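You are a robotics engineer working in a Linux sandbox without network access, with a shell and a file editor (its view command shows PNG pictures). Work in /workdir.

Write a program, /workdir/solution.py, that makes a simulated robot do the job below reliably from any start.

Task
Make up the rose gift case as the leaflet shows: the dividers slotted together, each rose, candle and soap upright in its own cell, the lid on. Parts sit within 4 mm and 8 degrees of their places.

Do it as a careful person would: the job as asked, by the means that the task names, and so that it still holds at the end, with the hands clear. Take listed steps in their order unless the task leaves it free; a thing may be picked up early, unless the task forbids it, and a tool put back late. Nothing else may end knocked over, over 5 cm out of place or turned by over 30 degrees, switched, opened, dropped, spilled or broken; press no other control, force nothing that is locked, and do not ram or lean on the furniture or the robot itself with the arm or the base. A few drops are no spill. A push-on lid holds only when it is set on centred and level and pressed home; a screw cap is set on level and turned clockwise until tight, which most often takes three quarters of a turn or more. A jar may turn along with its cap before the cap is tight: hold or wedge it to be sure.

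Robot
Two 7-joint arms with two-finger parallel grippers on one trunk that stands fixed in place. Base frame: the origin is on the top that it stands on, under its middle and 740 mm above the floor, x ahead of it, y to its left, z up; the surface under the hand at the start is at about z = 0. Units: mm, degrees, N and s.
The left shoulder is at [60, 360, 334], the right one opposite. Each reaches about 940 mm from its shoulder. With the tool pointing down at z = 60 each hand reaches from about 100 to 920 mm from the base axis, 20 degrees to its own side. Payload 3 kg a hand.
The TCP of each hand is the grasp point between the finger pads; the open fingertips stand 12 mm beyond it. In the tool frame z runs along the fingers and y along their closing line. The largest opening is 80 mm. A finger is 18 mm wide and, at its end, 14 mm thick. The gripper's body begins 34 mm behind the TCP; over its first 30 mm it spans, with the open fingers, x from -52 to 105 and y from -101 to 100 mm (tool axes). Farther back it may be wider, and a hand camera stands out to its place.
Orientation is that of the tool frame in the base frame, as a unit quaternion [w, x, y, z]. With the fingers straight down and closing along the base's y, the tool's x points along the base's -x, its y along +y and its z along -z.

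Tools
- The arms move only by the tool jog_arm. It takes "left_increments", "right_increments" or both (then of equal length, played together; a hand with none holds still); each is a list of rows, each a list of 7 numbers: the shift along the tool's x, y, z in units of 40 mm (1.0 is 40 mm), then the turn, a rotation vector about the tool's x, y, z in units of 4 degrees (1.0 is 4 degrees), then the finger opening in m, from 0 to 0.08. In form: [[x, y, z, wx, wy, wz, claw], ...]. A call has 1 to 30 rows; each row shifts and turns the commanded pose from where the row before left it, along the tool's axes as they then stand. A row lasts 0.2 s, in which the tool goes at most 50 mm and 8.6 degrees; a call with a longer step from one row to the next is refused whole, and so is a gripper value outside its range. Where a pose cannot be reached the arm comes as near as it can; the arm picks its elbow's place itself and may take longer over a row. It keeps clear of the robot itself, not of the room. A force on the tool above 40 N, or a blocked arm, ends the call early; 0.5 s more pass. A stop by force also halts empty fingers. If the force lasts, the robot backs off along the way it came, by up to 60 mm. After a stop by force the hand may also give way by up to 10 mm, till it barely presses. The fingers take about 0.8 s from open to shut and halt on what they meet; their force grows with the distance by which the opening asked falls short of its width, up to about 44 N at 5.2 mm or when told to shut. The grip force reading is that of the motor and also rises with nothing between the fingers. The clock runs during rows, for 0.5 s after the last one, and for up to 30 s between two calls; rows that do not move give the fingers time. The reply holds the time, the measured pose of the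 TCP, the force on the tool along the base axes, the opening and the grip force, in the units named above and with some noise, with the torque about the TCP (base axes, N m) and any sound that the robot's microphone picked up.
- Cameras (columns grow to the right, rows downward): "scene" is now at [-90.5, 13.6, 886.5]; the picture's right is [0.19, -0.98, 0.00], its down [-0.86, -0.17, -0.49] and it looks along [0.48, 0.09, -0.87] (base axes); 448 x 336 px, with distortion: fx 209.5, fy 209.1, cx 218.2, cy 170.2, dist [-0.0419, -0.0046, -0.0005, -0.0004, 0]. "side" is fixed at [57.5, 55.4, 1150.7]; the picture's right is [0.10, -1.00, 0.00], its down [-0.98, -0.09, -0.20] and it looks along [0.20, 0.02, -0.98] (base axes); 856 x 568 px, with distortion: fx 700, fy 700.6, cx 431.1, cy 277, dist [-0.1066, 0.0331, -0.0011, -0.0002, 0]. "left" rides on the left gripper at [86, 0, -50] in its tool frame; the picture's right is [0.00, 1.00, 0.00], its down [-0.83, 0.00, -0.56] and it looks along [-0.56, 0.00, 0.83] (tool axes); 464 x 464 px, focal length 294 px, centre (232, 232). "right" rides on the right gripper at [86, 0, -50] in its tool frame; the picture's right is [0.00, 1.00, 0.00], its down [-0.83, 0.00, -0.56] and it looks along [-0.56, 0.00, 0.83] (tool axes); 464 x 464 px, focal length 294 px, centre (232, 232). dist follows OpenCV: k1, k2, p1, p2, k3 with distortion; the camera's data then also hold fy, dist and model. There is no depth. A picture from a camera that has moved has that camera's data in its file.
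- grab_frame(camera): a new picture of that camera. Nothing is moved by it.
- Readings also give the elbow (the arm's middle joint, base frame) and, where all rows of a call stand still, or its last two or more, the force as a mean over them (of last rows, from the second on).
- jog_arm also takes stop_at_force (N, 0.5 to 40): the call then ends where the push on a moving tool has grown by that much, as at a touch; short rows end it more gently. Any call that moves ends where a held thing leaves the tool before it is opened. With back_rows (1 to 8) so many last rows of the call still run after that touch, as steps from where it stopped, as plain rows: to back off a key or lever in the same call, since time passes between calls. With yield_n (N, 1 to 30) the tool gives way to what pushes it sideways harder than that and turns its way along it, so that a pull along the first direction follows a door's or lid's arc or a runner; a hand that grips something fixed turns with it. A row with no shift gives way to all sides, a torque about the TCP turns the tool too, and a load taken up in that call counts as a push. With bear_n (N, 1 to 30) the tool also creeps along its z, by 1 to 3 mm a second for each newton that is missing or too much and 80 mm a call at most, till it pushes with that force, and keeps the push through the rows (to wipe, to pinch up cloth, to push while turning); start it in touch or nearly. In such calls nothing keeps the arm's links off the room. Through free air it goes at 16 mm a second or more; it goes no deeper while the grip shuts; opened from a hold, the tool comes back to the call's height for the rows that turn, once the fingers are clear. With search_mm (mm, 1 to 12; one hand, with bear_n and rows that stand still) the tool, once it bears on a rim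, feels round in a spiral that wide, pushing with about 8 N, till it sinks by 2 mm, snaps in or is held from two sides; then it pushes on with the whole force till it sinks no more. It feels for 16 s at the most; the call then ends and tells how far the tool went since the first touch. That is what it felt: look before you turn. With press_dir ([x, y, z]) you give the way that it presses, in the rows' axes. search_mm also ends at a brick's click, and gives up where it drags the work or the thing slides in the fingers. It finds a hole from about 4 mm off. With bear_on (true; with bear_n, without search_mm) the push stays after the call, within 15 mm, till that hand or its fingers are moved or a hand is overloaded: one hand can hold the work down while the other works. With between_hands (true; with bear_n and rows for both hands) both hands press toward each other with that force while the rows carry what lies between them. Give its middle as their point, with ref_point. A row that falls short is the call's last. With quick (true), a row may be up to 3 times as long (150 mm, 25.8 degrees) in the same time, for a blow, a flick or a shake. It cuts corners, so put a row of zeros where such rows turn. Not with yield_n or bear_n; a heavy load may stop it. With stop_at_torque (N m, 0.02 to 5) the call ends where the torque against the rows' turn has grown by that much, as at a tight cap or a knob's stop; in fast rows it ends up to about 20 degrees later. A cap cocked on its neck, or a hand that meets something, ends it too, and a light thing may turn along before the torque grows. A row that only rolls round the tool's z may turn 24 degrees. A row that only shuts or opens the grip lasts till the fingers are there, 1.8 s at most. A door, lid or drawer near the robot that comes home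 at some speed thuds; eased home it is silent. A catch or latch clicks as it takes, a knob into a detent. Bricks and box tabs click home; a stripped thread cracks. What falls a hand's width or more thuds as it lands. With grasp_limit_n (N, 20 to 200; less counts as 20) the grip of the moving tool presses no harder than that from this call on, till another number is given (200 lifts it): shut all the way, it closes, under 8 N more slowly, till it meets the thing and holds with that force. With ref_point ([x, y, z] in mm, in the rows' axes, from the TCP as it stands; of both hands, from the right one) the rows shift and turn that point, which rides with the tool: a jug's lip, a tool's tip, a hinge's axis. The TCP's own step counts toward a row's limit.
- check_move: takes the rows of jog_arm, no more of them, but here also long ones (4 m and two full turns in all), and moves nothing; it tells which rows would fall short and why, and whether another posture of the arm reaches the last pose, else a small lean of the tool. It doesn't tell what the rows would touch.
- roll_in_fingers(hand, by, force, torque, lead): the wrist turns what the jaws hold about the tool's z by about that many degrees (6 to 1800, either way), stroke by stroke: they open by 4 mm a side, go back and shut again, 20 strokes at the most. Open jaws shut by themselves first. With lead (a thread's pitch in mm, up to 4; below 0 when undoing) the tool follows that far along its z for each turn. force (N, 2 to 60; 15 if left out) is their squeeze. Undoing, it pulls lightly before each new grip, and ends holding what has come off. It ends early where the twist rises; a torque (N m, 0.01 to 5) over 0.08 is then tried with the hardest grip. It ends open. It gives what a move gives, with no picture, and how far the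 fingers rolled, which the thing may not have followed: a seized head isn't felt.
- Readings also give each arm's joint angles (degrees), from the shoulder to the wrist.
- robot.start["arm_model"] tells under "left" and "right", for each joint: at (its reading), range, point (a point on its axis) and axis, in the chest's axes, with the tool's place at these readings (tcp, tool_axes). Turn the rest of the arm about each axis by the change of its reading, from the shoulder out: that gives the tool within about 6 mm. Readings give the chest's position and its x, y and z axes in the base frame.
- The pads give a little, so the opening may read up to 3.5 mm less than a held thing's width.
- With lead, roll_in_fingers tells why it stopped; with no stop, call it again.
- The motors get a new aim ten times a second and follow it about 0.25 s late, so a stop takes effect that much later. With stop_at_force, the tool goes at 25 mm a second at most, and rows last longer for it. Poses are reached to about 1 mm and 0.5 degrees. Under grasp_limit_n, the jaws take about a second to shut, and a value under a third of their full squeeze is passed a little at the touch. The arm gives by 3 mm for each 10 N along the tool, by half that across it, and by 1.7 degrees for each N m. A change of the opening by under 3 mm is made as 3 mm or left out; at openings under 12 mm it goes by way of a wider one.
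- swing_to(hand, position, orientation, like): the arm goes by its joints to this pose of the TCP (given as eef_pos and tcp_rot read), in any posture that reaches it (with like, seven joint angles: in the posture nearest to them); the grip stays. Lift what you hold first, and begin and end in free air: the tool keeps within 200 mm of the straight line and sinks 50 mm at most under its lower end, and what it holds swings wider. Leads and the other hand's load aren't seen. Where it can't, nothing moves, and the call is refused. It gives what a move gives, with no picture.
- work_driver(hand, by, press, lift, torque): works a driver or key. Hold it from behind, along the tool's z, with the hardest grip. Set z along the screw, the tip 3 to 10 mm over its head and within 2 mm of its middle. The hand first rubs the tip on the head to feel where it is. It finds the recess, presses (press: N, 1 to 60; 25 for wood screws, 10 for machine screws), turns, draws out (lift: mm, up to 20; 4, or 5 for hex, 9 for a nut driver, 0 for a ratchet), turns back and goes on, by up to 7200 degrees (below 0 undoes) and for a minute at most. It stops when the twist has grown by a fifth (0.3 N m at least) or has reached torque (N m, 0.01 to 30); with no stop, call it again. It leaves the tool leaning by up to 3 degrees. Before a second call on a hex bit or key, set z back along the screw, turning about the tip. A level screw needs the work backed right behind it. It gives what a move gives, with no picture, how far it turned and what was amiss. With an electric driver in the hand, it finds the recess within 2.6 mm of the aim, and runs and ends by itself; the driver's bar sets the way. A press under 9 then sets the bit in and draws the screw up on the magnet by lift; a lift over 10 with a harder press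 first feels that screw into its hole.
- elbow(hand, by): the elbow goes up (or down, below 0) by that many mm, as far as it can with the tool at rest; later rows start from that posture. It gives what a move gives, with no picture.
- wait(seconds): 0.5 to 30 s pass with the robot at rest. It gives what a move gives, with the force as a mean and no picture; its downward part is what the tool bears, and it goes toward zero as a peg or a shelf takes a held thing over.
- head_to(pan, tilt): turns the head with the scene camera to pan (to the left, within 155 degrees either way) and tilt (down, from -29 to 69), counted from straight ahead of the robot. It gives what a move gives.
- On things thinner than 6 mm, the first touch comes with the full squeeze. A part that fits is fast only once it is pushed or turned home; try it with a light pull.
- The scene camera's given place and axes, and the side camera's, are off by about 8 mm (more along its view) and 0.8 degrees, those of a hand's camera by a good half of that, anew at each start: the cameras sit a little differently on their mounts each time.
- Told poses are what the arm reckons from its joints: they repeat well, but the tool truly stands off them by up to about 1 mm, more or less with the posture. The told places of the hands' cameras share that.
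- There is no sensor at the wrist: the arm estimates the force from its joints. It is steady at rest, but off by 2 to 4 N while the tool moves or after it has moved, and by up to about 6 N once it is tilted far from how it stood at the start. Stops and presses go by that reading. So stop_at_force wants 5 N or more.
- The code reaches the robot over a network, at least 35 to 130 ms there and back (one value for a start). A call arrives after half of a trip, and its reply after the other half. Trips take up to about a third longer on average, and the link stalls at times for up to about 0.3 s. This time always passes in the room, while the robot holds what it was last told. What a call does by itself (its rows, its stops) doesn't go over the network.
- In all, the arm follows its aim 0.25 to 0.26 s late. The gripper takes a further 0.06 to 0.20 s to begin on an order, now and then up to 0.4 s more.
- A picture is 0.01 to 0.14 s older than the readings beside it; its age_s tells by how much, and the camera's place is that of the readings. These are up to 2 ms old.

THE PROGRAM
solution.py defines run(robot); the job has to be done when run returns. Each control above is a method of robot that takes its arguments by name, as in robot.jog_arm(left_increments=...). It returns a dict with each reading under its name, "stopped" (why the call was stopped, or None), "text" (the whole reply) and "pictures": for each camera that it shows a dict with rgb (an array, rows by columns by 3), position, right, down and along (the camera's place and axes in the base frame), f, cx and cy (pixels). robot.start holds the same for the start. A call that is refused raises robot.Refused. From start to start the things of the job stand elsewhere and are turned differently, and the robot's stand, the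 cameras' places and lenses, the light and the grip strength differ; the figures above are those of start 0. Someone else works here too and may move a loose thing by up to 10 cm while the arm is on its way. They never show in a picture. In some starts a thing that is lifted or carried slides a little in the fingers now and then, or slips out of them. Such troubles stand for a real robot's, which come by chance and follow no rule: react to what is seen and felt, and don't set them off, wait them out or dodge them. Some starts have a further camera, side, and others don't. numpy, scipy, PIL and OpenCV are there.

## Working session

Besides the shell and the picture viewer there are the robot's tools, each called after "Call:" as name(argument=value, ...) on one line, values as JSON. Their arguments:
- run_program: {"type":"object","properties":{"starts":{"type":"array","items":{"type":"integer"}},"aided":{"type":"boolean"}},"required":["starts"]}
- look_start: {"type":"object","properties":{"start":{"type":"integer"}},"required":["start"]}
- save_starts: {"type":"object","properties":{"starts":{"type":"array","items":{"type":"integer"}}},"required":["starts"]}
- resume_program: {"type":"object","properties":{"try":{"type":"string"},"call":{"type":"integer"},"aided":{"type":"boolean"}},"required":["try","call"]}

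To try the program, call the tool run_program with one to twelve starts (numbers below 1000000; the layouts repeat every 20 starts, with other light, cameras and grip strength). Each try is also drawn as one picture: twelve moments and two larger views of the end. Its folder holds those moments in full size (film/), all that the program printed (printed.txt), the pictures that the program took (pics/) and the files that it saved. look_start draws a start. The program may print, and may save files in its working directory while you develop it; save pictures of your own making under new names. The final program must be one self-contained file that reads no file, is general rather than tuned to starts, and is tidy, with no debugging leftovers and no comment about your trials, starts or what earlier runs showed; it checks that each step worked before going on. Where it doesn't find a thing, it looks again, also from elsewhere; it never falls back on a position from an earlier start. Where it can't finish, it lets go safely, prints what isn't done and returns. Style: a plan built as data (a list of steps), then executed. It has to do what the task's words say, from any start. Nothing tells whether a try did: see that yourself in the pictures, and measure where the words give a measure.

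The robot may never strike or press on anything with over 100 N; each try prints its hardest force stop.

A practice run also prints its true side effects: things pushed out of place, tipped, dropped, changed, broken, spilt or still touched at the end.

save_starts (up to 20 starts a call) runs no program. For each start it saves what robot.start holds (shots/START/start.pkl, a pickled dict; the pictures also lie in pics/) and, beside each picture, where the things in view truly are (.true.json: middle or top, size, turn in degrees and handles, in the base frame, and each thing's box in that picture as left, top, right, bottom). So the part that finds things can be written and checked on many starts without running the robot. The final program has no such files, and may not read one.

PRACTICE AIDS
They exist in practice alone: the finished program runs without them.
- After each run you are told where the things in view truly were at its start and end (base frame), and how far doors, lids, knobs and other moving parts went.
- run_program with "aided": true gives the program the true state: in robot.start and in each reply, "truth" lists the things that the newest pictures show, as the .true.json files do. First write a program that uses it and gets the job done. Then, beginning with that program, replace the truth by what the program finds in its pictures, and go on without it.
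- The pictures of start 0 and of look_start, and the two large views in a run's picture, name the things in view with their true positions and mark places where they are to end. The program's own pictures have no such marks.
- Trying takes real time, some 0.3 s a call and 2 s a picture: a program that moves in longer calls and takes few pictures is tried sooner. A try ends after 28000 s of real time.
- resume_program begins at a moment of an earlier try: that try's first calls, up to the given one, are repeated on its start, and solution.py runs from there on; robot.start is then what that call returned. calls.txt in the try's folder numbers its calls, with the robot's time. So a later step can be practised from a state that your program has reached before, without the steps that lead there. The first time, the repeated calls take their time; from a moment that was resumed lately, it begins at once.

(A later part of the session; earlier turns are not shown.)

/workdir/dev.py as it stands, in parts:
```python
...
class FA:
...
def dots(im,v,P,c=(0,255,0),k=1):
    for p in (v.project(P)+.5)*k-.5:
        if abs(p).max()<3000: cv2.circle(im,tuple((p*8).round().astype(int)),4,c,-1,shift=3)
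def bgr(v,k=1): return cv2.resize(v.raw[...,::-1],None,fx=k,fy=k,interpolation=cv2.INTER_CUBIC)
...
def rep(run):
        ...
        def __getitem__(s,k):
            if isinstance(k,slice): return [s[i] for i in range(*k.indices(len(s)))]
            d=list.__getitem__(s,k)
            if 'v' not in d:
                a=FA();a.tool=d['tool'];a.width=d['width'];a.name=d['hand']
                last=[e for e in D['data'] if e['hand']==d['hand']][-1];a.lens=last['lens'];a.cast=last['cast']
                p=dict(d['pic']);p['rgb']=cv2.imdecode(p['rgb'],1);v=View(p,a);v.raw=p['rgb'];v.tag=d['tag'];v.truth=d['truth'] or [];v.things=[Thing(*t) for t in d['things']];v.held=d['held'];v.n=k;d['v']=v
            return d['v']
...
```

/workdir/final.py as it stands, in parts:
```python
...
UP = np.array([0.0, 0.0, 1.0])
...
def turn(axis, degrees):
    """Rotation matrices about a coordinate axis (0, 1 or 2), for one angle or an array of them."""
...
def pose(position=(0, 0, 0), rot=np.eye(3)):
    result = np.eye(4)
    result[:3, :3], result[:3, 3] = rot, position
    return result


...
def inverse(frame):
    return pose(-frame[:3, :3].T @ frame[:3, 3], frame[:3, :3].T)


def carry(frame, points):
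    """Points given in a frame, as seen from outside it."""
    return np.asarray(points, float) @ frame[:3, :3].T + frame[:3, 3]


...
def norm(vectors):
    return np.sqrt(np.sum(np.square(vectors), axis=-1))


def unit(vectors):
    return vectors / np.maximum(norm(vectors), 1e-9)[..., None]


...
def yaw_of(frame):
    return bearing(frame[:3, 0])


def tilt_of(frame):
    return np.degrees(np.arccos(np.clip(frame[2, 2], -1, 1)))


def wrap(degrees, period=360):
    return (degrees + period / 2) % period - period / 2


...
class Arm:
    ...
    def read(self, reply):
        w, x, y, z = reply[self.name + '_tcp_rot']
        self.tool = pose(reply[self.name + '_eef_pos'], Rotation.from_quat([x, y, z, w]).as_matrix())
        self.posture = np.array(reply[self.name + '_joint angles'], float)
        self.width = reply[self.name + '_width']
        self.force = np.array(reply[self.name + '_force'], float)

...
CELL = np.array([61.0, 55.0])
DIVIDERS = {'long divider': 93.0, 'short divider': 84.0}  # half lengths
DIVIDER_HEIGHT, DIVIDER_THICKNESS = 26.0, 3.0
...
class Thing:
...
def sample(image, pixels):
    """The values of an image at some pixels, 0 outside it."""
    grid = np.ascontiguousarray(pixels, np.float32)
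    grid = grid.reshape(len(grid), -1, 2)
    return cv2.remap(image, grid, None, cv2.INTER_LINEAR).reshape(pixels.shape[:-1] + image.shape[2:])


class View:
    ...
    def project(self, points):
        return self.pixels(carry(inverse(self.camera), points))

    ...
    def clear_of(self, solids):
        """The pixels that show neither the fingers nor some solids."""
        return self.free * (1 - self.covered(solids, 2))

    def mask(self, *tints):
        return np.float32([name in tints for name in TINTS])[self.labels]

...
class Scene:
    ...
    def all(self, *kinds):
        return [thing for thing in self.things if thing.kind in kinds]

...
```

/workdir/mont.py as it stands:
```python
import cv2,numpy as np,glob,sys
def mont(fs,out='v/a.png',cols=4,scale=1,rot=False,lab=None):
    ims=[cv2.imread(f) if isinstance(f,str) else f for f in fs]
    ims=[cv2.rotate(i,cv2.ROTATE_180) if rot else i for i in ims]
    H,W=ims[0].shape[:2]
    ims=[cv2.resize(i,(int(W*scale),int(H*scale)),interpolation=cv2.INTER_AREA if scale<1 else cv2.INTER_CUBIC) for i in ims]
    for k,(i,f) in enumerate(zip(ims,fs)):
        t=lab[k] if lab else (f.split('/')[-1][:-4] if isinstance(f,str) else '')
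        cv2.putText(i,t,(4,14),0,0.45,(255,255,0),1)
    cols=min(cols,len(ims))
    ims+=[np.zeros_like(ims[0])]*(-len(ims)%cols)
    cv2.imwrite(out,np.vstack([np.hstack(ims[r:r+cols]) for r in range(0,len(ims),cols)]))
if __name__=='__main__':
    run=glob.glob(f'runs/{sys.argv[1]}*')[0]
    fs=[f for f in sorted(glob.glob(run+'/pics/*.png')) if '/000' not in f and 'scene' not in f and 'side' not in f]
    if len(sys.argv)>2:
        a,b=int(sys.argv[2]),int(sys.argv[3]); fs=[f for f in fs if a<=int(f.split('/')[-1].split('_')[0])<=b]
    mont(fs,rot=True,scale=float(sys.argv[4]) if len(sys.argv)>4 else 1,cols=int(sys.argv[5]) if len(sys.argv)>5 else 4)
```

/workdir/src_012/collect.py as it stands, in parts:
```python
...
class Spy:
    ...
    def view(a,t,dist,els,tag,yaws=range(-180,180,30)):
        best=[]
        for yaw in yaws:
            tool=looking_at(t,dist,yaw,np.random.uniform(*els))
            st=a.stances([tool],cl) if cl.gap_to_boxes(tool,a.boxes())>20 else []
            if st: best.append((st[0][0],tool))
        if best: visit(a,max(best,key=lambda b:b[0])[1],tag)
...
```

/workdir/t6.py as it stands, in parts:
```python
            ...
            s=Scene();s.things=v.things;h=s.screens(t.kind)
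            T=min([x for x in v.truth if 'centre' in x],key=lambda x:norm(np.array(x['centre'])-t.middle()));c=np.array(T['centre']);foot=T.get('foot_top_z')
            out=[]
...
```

View /workdir/v/a.png

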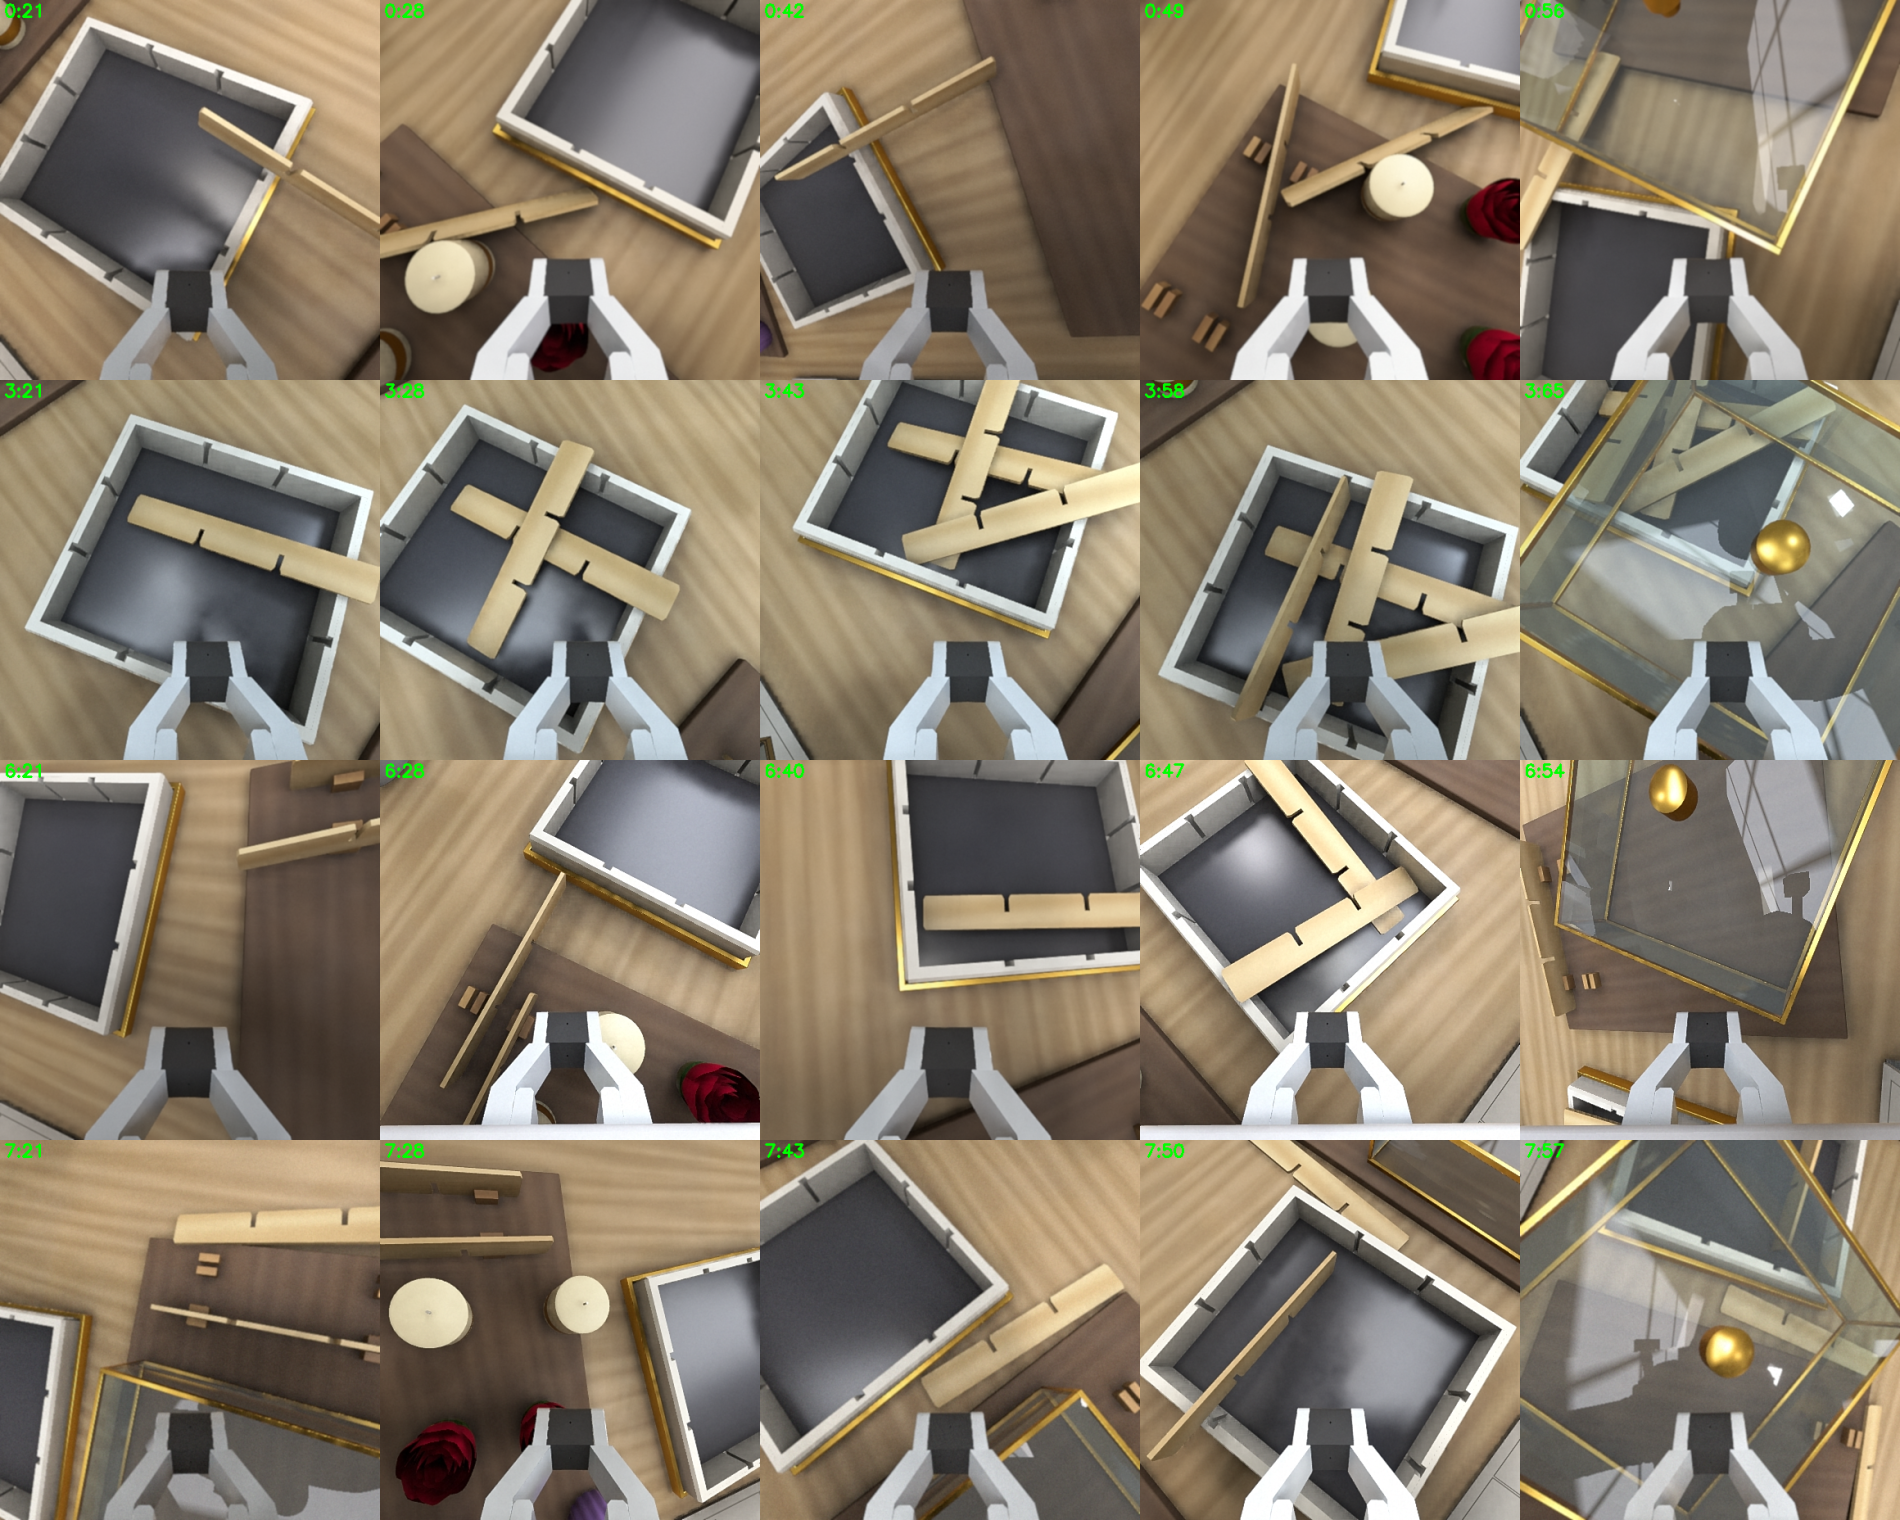

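```bash
cd /workdir && python3 - <<'E'
exec(open('dev.py').read())
print(cv2.__version__, hasattr(cv2,'createLineSegmentDetector'))
ims=[]
for s,k in ((0,19),(0,26),(3,19),(7,19),(7,41),(7,48)):
    v=rep(f'013_start{s}')[k]
    print(s,k,[(t['name'][:5],t['centre'],t['yaw'],t['tilt'],t['foot_top_z']) for t in v.truth if 'divider' in t['name']])
    ims.append(bgr(v))
    t=v.tint-v.arm.cast
    ims.append(np.dstack([np.clip((t[...,1]+27)*8+128,0,255),np.full(t.shape[:2],128),np.clip((t[...,0]-17)*12+128,0,255)]).astype('u1'))
    L=np.log(v.rgb+8);gy,gx=np.gradient(L,axis=(0,1));g=np.sqrt((gx**2+gy**2).mean(2))
    im=cv2.cvtColor(np.clip(g*2500,0,255).astype('u1'),cv2.COLOR_GRAY2BGR)
    for l in cv2.createLineSegmentDetector().detect(np.uint8(np.clip((L.mean(2)-2.5)*80,0,255)))[0].reshape(-1,4):
        if norm(l[:2]-l[2:])>30: cv2.line(im,tuple(l[:2].astype(int)),tuple(l[2:].astype(int)),(0,0,255),1)
    ims.append(im)
mont([cv2.resize(i,(330,330),interpolation=cv2.INTER_AREA) for i in ims],cols=6)
E
```

```text
4.12.0 True
0 19 [('long ', [228.0, 427.0, 21.0], -93.0, 0, [8.0, 34.0]), ('short', [209.0, -179.0, 21.0], -96.0, 0, [8.0, 34.0]), ('long ', [299.0, 220.0, 38.0], -88.0, 11, [8.0, 67.0]), ('short', [248.0, -184.0, 21.0], -96.0, 0, [8.0, 34.0])]
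0 26 [('long ', [228.0, 427.0, 21.0], -93.0, 0, [8.0, 34.0]), ('short', [209.0, -179.0, 21.0], -96.0, 0, [8.0, 34.0]), ('long ', [299.0, 220.0, 38.0], -88.0, 11, [8.0, 67.0]), ('short', [306.0, -82.0, 21.0], -130.0, 145, [0.0, 43.0])]
3 19 [('long ', [282.0, -52.0, 21.0], -63.0, 90, [5.0, 37.0]), ('short', [220.0, -395.0, 21.0], -89.0, 0, [8.0, 34.0]), ('long ', [244.0, 223.0, 21.0], -79.0, 0, [8.0, 34.0]), ('short', [260.0, -394.0, 21.0], -89.0, 0, [8.0, 34.0])]
7 19 [('long ', [171.0, 238.0, 6.0], -81.0, 102, [0.0, 12.0]), ('short', [223.0, -278.0, 21.0], -91.0, 0, [8.0, 34.0]), ('long ', [247.0, 245.0, 21.0], -87.0, 0, [8.0, 34.0]), ('short', [263.0, -279.0, 21.0], -91.0, 0, [8.0, 34.0])]
7 41 [('long ', [171.0, 237.0, 6.0], -81.0, 102, [0.0, 12.0]), ('short', [223.0, -278.0, 21.0], -91.0, 0, [8.0, 34.0]), ('long ', [282.0, 104.0, 2.0], 179.0, 90, [0.0, 3.0]), ('short', [270.0, -266.0, 30.0], -91.0, 0, [17.0, 43.0])]
7 48 [('long ', [171.0, 237.0, 6.0], -81.0, 102, [0.0, 12.0]), ('short', [223.0, -278.0, 21.0], -91.0, 0, [8.0, 34.0]), ('long ', [282.0, 104.0, 2.0], 179.0, 90, [0.0, 3.0]), ('short', [355.0, -34.0, 33.0], -84.0, 11, [5.0, 62.0])]
```

View /workdir/v/a.png

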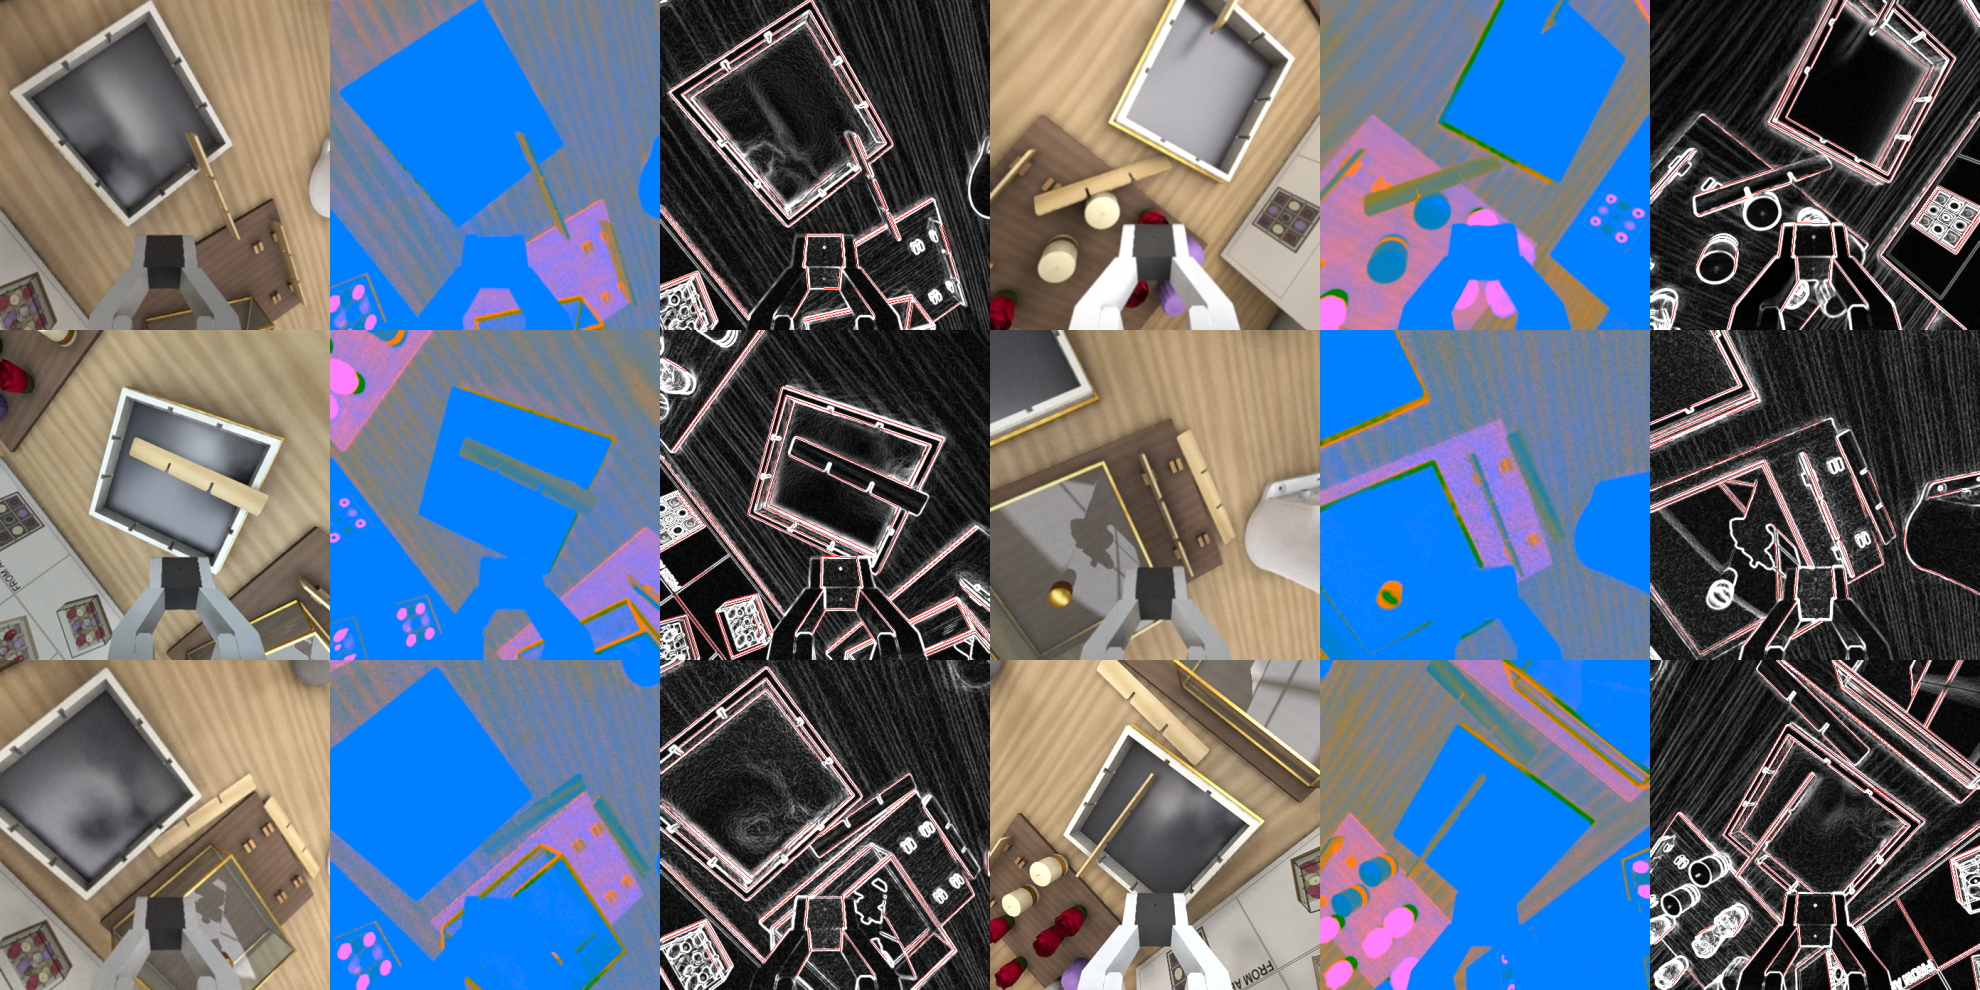

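```bash
cd /workdir && cat > p1.py <<'E'
from itertools import permutations
def edge_field(image, faint=0.04):
    """For each pixel, twice the direction of its edge as a complex number: near 1 in size unless the edge is faint."""
    down, across = np.gradient(image, axis=(0, 1))
    slopes = (across + 1j * down) ** 2
    return slopes.sum(2) / (np.abs(slopes).sum(2) + faint ** 2)

class Edges:
    """The edges in a picture."""
    def __init__(self, view, hidden):
        self.view, light = view, np.log(view.rgb + 8)
        field, wood = edge_field(light, FAINT), view.mask('wood')
        near = cv2.dilate(wood, np.ones((5, 5), np.uint8))
        self.image = np.float32(np.dstack([field.real * near, field.imag * near, wood * (1 - np.abs(field)), np.ones_like(wood)]) * view.clear_of(hidden)[..., None])
        ends = cv2.createLineSegmentDetector().detect(np.uint8(np.clip(80 * light.mean(2) - 200, 0, 255)))[0].reshape(-1, 2, 2)
        ends = ends[norm(ends[:, 0] - ends[:, 1]) > 30]
        self.sights = np.insert((ends - view.centre) / view.focal, 2, 1, axis=2) @ view.camera[:3, :3].T

    def at(self, points, directions):
        pixels = self.view.project(points)
        along = unit(self.view.project(points + directions) - pixels) @ [1, 1j]
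        shape = pixels.shape[:-1]
        values = np.concatenate([sample(self.image, p) for p in np.array_split(pixels, len(pixels) // 20000 + 1)])
        return -((values[..., 0] + 1j * values[..., 1]) * np.conj(along) ** 2).real, values[..., 2], values[..., 3]

FAINT=0.05
def lines_of(edges, count=40):
    lines = []
    for a, b in permutations(edges, 2):
        normals = np.cross(b.sights[:, 0], b.sights[:, 1])
        depths = (normals @ (b.view.eye - a.view.eye)) / (a.sights @ normals.T + 1e-9)
        lines.append((a.view.eye + depths[..., None] * a.sights[:, :, None]).transpose(0, 2, 1, 3).reshape(-1, 2, 3))
    lines = np.vstack(lines)
    directions = unit(lines[:, 1] - lines[:, 0])
    keep = (np.abs(lines[..., 2] - 33) < 36).all(1) & (np.abs(directions[:, 2]) < 0.45) & (norm(lines[:, 1] - lines[:, 0]) < 195)
    lines, directions = lines[keep], directions[keep]
    points = np.linspace(lines[:, 0], lines[:, 1], 10, axis=1)
    found = np.array([each.at(points, directions[:, None]) for each in edges])
    rating = found[:, 0].sum((0, 2)) / (found[:, 2].sum((0, 2)) + 8)
    result = []
    while len(result) < count and rating.max() > 0.4:
        k = rating.argmax();middle = lines[k].mean(0)
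        result.append((middle, directions[k], rating[k]))
        rating[(norm(np.cross(lines - middle, directions[k])).max(1) < 3) & (norm(lines.mean(1) - middle) < 90)] = 0
    return result

def plate_marks(kind):
    half, long = DIVIDERS[kind], kind == 'long divider'
    slot = CELL[0 if long else 1] / 2
    xs = np.linspace(5 - half, half - 5, 14)
    groups = [(product(xs, (0, 26)), (1, 0, 0), 0.5, 0), (product((-half + .5, half - .5), (6, 13, 20)), (0, 0, 1), 0.2, 0),
              (product((-slot - 1.5, -slot + 1.5, slot - 1.5, slot + 1.5), (16, 21) if long else (5, 10)), (0, 0, 1), 0.15, 0),
              (product((-half + 10, -55, -slot, 0, slot, 55, half - 10), (6,) if long else (20,)), (0, 0, 1), 0, 0.15)]
    rows = []
    for places, direction, edge, plain in groups:
        places = list(places)
        rows += [(x, 0, z, *direction, edge / len(places), plain / len(places)) for x, z in places]
    return np.array(rows)

def rate_plates(edges, kind, frames, detail=False):
    marks = plate_marks(kind)
    points = np.einsum('nij,mj->nmi', frames[:, :3, :3], marks[:, :3]) + frames[:, None, :3, 3]
    directions = np.einsum('nij,mj->nmi', frames[:, :3, :3], marks[:, 3:6])
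    total = seen = 0
    for each in edges:
        facing = np.sign(np.sum((each.view.eye - frames[:, :3, 3]) * frames[:, :3, 1], 1))[:, None] * frames[:, :3, 1]
        edge, plain, shown = each.at(points + 1.5 * facing[:, None], directions)
        total = total + edge * marks[:, 6] + plain * marks[:, 7]
        seen = seen + shown
    return (total / (seen + 0.5)).sum(1) - 0.05 * np.maximum(-1 - points[..., 2].min(1), 0)

def poses_of(shifts, turns):
    result = np.tile(np.eye(4), (len(shifts), 1, 1))
    result[:, :3, 3], result[:, :3, :3] = shifts, Rotation.from_rotvec(turns, degrees=True).as_matrix()
    return result

def climb(rate, frame, rng):
    centre = pose(13 * UP)
    for scale in np.geomspace(1, 0.1, 10):
        steps = rng.normal(0, scale, (150, 6)) * [2, 1.5, 1.5, 5, 1, 1] * (rng.random((150, 6)) < 0.5); steps[0] = 0
        frames = frame @ centre @ poses_of(steps[:, :3], steps[:, 3:]) @ inverse(centre)
        ratings = rate(frames); frame = frames[ratings.argmax()]
    return ratings.max(), frame

def spot_tumbled(views, kind, hidden=()):
    edges = [Edges(v, hidden) for v in views]; rng = np.random.default_rng(0)
    rate = lambda frames: rate_plates(edges, kind, frames)
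    around = np.array([pose((shift, 0, 0), turn(0, roll)) @ pose(-z * UP) for shift, roll, z in product(range(-78, 80, 4), range(0, 360, 10), (0, 26))])
    found = []
    for middle, direction, r in lines_of(edges):
        across = unit(np.cross(UP, direction))
        frames = pose(middle, np.c_[direction, across, np.cross(direction, across)]) @ around
        ratings = rate(frames); found.append((ratings.max(), frames[ratings.argmax()]))
    found.sort(key=lambda p: -p[0])
    return sorted([climb(rate, f, rng) for _, f in found[:8]], key=lambda p: -p[0])
E
cat > t16.py <<'E'
exec(open('dev.py').read());exec(open('p1.py').read())
ims=[]
for s in eval(sys.argv[1]):
    A=rep(f'013_start{s}');ks=[k for k in range(len(A)) if 'looks' in list.__getitem__(A,k)['tag']]
    for n,kind in enumerate(['long divider','short divider']*2):
        V=[A[k] for k in ks[4*n:4*n+4]];t0=time.time()
        R=spot_tumbled(V,kind)
        T=[t for v in V for t in v.truth if t['name']==kind]
        print(s,n,kind,round(time.time()-t0,1));last=[]
        for r,f in R:
            th=Thing(kind,f);t=min(T,key=lambda t:norm(t['centre']-th.middle()))
            if any(norm(th.middle()-l)<3 for l in last): continue
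            last.append(th.middle())
            print('   ',round(r,2),th.middle()-t['centre'],round(wrap(yaw_of(f)-t['yaw'],180),1),round(tilt_of(f)),t['tilt'])
        im=bgr(V[2]).copy();dots(im,V[2],carry(R[0][1],plate_marks(kind)[:,:3]));ims.append(im)
mont(ims,cols=4)
E
python3 t16.py '(0,3)' > /tmp/o1 & python3 t16.py '(6,7)' > /tmp/o2; wait; cat /tmp/o1 /tmp/o2
```

```text
0 0 long divider 7.9
    0.53 [ 1.11 -1.62  4.38] -0.1 11 11
    0.52 [-2.58  5.83  3.71] 1.2 151 0
    0.5 [228.08 -15.59 -23.09] -4.3 132 11
    0.5 [  2.71 -26.58  22.19] 0.0 164 0
    0.49 [ -9.53 -13.24  -1.15] -1.9 154 0
    0.49 [  3.28 -33.49  23.04] -0.2 165 0
    0.46 [230.63 -27.19 -26.68] -1.1 129 11
0 1 short divider 7.6
    0.68 [ 0.67 -0.13  1.77] 0.2 139 145
    0.52 [ -9.45 -14.3   -2.78] -1.2 30 0
    0.51 [ 1.41  8.15 14.69] 0.4 22 0
    0.5 [219.52 176.97  -5.54] 39.0 46 145
0 2 long divider 7.4
    0.55 [-11.31 -26.45  -1.54] -0.1 150 0
    0.53 [179.66  -9.88  20.15] 61.1 142 0
    0.51 [-5.35 -0.01  1.49] -2.3 144 0
    0.51 [-9.   14.07 -9.88] -0.1 143 0
    0.49 [195.25 -10.16   9.67] 61.2 38 0
    0.49 [164.69 -26.2    5.02] 63.6 150 0
    0.48 [177.95 -28.89  -8.06] 64.2 31 0
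    0.47 [177.52 -31.02   1.72] 63.2 31 0
0 3 short divider 6.1
    0.64 [ 0.05 -0.34  1.63] 0.6 140 145
    0.59 [-0.21  0.34 -0.86] -0.1 1 0
    0.52 [-54.66 140.99  -3.42] 46.8 11 145
3 0 long divider 5.9
    0.77 [0.44 0.04 0.65] -0.1 89 90
    0.53 [  75.61 -214.11   -9.17] 63.1 39 90
    0.51 [  87.21 -204.54   -1.64] 64.3 140 90
    0.48 [224.45 -26.81  -7.27] -30.5 135 90
    0.48 [ 5.21 -9.09 -2.28] -0.5 10 0
3 1 short divider 5.7
    0.79 [-0.84 -0.75  0.03] -0.0 99 99
    0.56 [-53.39 276.43   3.7 ] 67.7 6 99
    0.53 [-19.9   13.34   0.17] 86.0 91 99
3 2 long divider 7.6
    0.72 [-0.02  0.39  0.32] -0.7 85 86
    0.59 [-0.76 -0.13  0.04] -0.6 90 90
    0.47 [20.34 -2.19 -0.87] -87.2 85 90
    0.45 [27.28  1.68 -0.34] -87.3 85 90
3 3 short divider 8.5
    0.6 [-0.47 -0.33 -0.59] -0.6 102 99
    0.59 [-0.89 -0.93  0.06] -0.5 16 17
    0.54 [ 3.09 -0.19 -5.5 ] -0.5 18 17
    0.47 [186.52  -1.45 -23.98] 61.7 48 17
    0.45 [-10.83  -2.38  -3.11] 85.1 90 99
    0.44 [-5.69 60.38  5.98] -57.7 85 99
    0.44 [ 8.84 52.94  3.57] -58.3 87 99
6 0 long divider 6.8
    0.55 [ 0.61  0.51 -3.31] -0.8 176 5
    0.51 [  5.31 -12.2   19.76] 0.6 158 0
    0.5 [-2.78 -0.   -1.49] -0.6 17 0
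    0.49 [-2.1  30.66 13.9 ] -0.0 165 0
    0.48 [126.37 -79.77 -13.22] 80.6 164 5
    0.47 [-5.71 35.37 -2.59] 0.2 168 0
    0.46 [-8.74 56.06 -2.99] -0.6 165 0
6 1 short divider 7.0
    0.52 [-3.42  2.39  6.75] 0.1 1 0
    0.5 [-1.89  9.93 10.76] 0.4 171 0
    0.5 [173.37 182.99  -1.2 ] -3.2 141 0
    0.48 [ 1.32  3.87 22.57] 0.0 167 0
    0.48 [-0.06  2.8   7.72] -0.3 10 0
    0.47 [ 1.85 27.54 23.89] -0.2 166 0
    0.46 [ 1.95 -6.66 -0.16] 0.1 15 0
6 2 long divider 7.2
    0.68 [1.   1.27 0.6 ] -0.6 88 89
    0.52 [ 13.95 113.55  -7.3 ] 13.3 144 89
    0.5 [ 18.04 117.01  -7.31] 14.8 37 89
    0.44 [ 18.46 114.3    1.08] 14.8 31 89
6 3 short divider 5.9
    0.76 [-1.46  0.04  1.19] -0.7 97 98
    0.51 [-65.57  53.89   1.13] -86.2 88 98
    0.49 [-87.3   57.29   3.82] -86.5 91 98
    0.45 [154.57  73.65  -5.91] 12.3 140 98
    0.44 [152.89  75.83  -4.15] 15.6 40 98
7 0 long divider 7.8
    0.77 [ 0.43 -0.96 -0.15] 0.1 100 102
    0.49 [40.04 -1.68 55.19] -0.5 148 0
    0.48 [42.88  4.55 49.82] -0.4 150 0
    0.46 [43.32  1.64 48.62] 0.6 31 0
    0.45 [ 112.42 -153.14    1.49] -86.7 139 0
7 1 short divider 7.0
    0.62 [-0.59  1.29 -0.44] -0.2 1 0
    0.57 [0.62 4.24 3.91] -0.2 5 0
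    0.56 [-0.64  0.51 -5.24] -0.1 10 0
    0.54 [ 13.49 241.92 -11.43] 5.9 10 0
    0.5 [ 11.86 235.51 -11.67] 6.6 15 0
    0.5 [ 16.89 231.85   3.24] 5.9 14 0
    0.5 [112.4  163.72 -14.89] -82.6 2 0
7 2 long divider 7.6
    0.73 [-0.03  0.1  -0.14] 0.4 91 90
    0.62 [-0.56 -1.34 -0.17] 0.2 102 102
    0.55 [120.75  -1.99  48.96] -5.1 5 102
    0.54 [118.21  20.43  47.66] -5.5 169 102
    0.49 [120.04  14.31  65.64] -5.5 170 102
7 3 short divider 8.9
    0.63 [-0.99  0.31 -0.79] 0.3 11 11
    0.55 [-64.95 137.76 -29.52] 82.7 90 11
    0.48 [-38.97 157.34  -7.48] 87.3 169 11
    0.47 [ 35.57 163.74 -10.15] 87.4 170 11
    0.46 [-0.42 -0.89  6.84] 0.0 167 11
    0.46 [-2.3   3.66 12.25] 0.4 13 11
    0.46 [-18.63 156.11 -18.88] 87.5 27 11
```

```bash
cd /workdir && python3 - <<'E'
exec(open('dev.py').read())
ims=[]
for s,k0,P in ((0,19,(299,220,38)),(0,40,(266,219,26)),(6,19,None),(6,26,None)):
    A=rep(f'013_start{s}')
    print([(t['name'][:5],t['centre'],t['yaw'],t['tilt'],t['foot_top_z']) for t in A[k0].truth if 'divider' in t['name']])
    for k in range(k0,k0+4): ims.append(bgr(A[k]))
mont(ims,cols=4)
E
```

```text
[('long ', [228.0, 427.0, 21.0], -93.0, 0, [8.0, 34.0]), ('short', [209.0, -179.0, 21.0], -96.0, 0, [8.0, 34.0]), ('long ', [299.0, 220.0, 38.0], -88.0, 11, [8.0, 67.0]), ('short', [248.0, -184.0, 21.0], -96.0, 0, [8.0, 34.0])]
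[('long ', [228.0, 427.0, 21.0], -93.0, 0, [8.0, 34.0]), ('short', [209.0, -179.0, 21.0], -96.0, 0, [8.0, 34.0]), ('long ', [299.0, 220.0, 38.0], -88.0, 11, [8.0, 67.0]), ('short', [306.0, -82.0, 21.0], -130.0, 145, [0.0, 43.0])]
[('long ', [213.0, 325.0, 21.0], -83.0, 0, [8.0, 34.0]), ('short', [227.0, -225.0, 21.0], -91.0, 0, [8.0, 34.0]), ('long ', [260.0, 299.0, 28.0], -74.0, 5, [8.0, 49.0]), ('short', [267.0, -225.0, 21.0], -91.0, 0, [8.0, 34.0])]
[('long ', [213.0, 325.0, 21.0], -83.0, 0, [8.0, 34.0]), ('short', [245.0, -134.0, 21.0], -92.0, 0, [8.0, 34.0]), ('long ', [260.0, 299.0, 28.0], -74.0, 5, [8.0, 49.0]), ('short', [266.0, -225.0, 21.0], -91.0, 0, [8.0, 34.0])]
```

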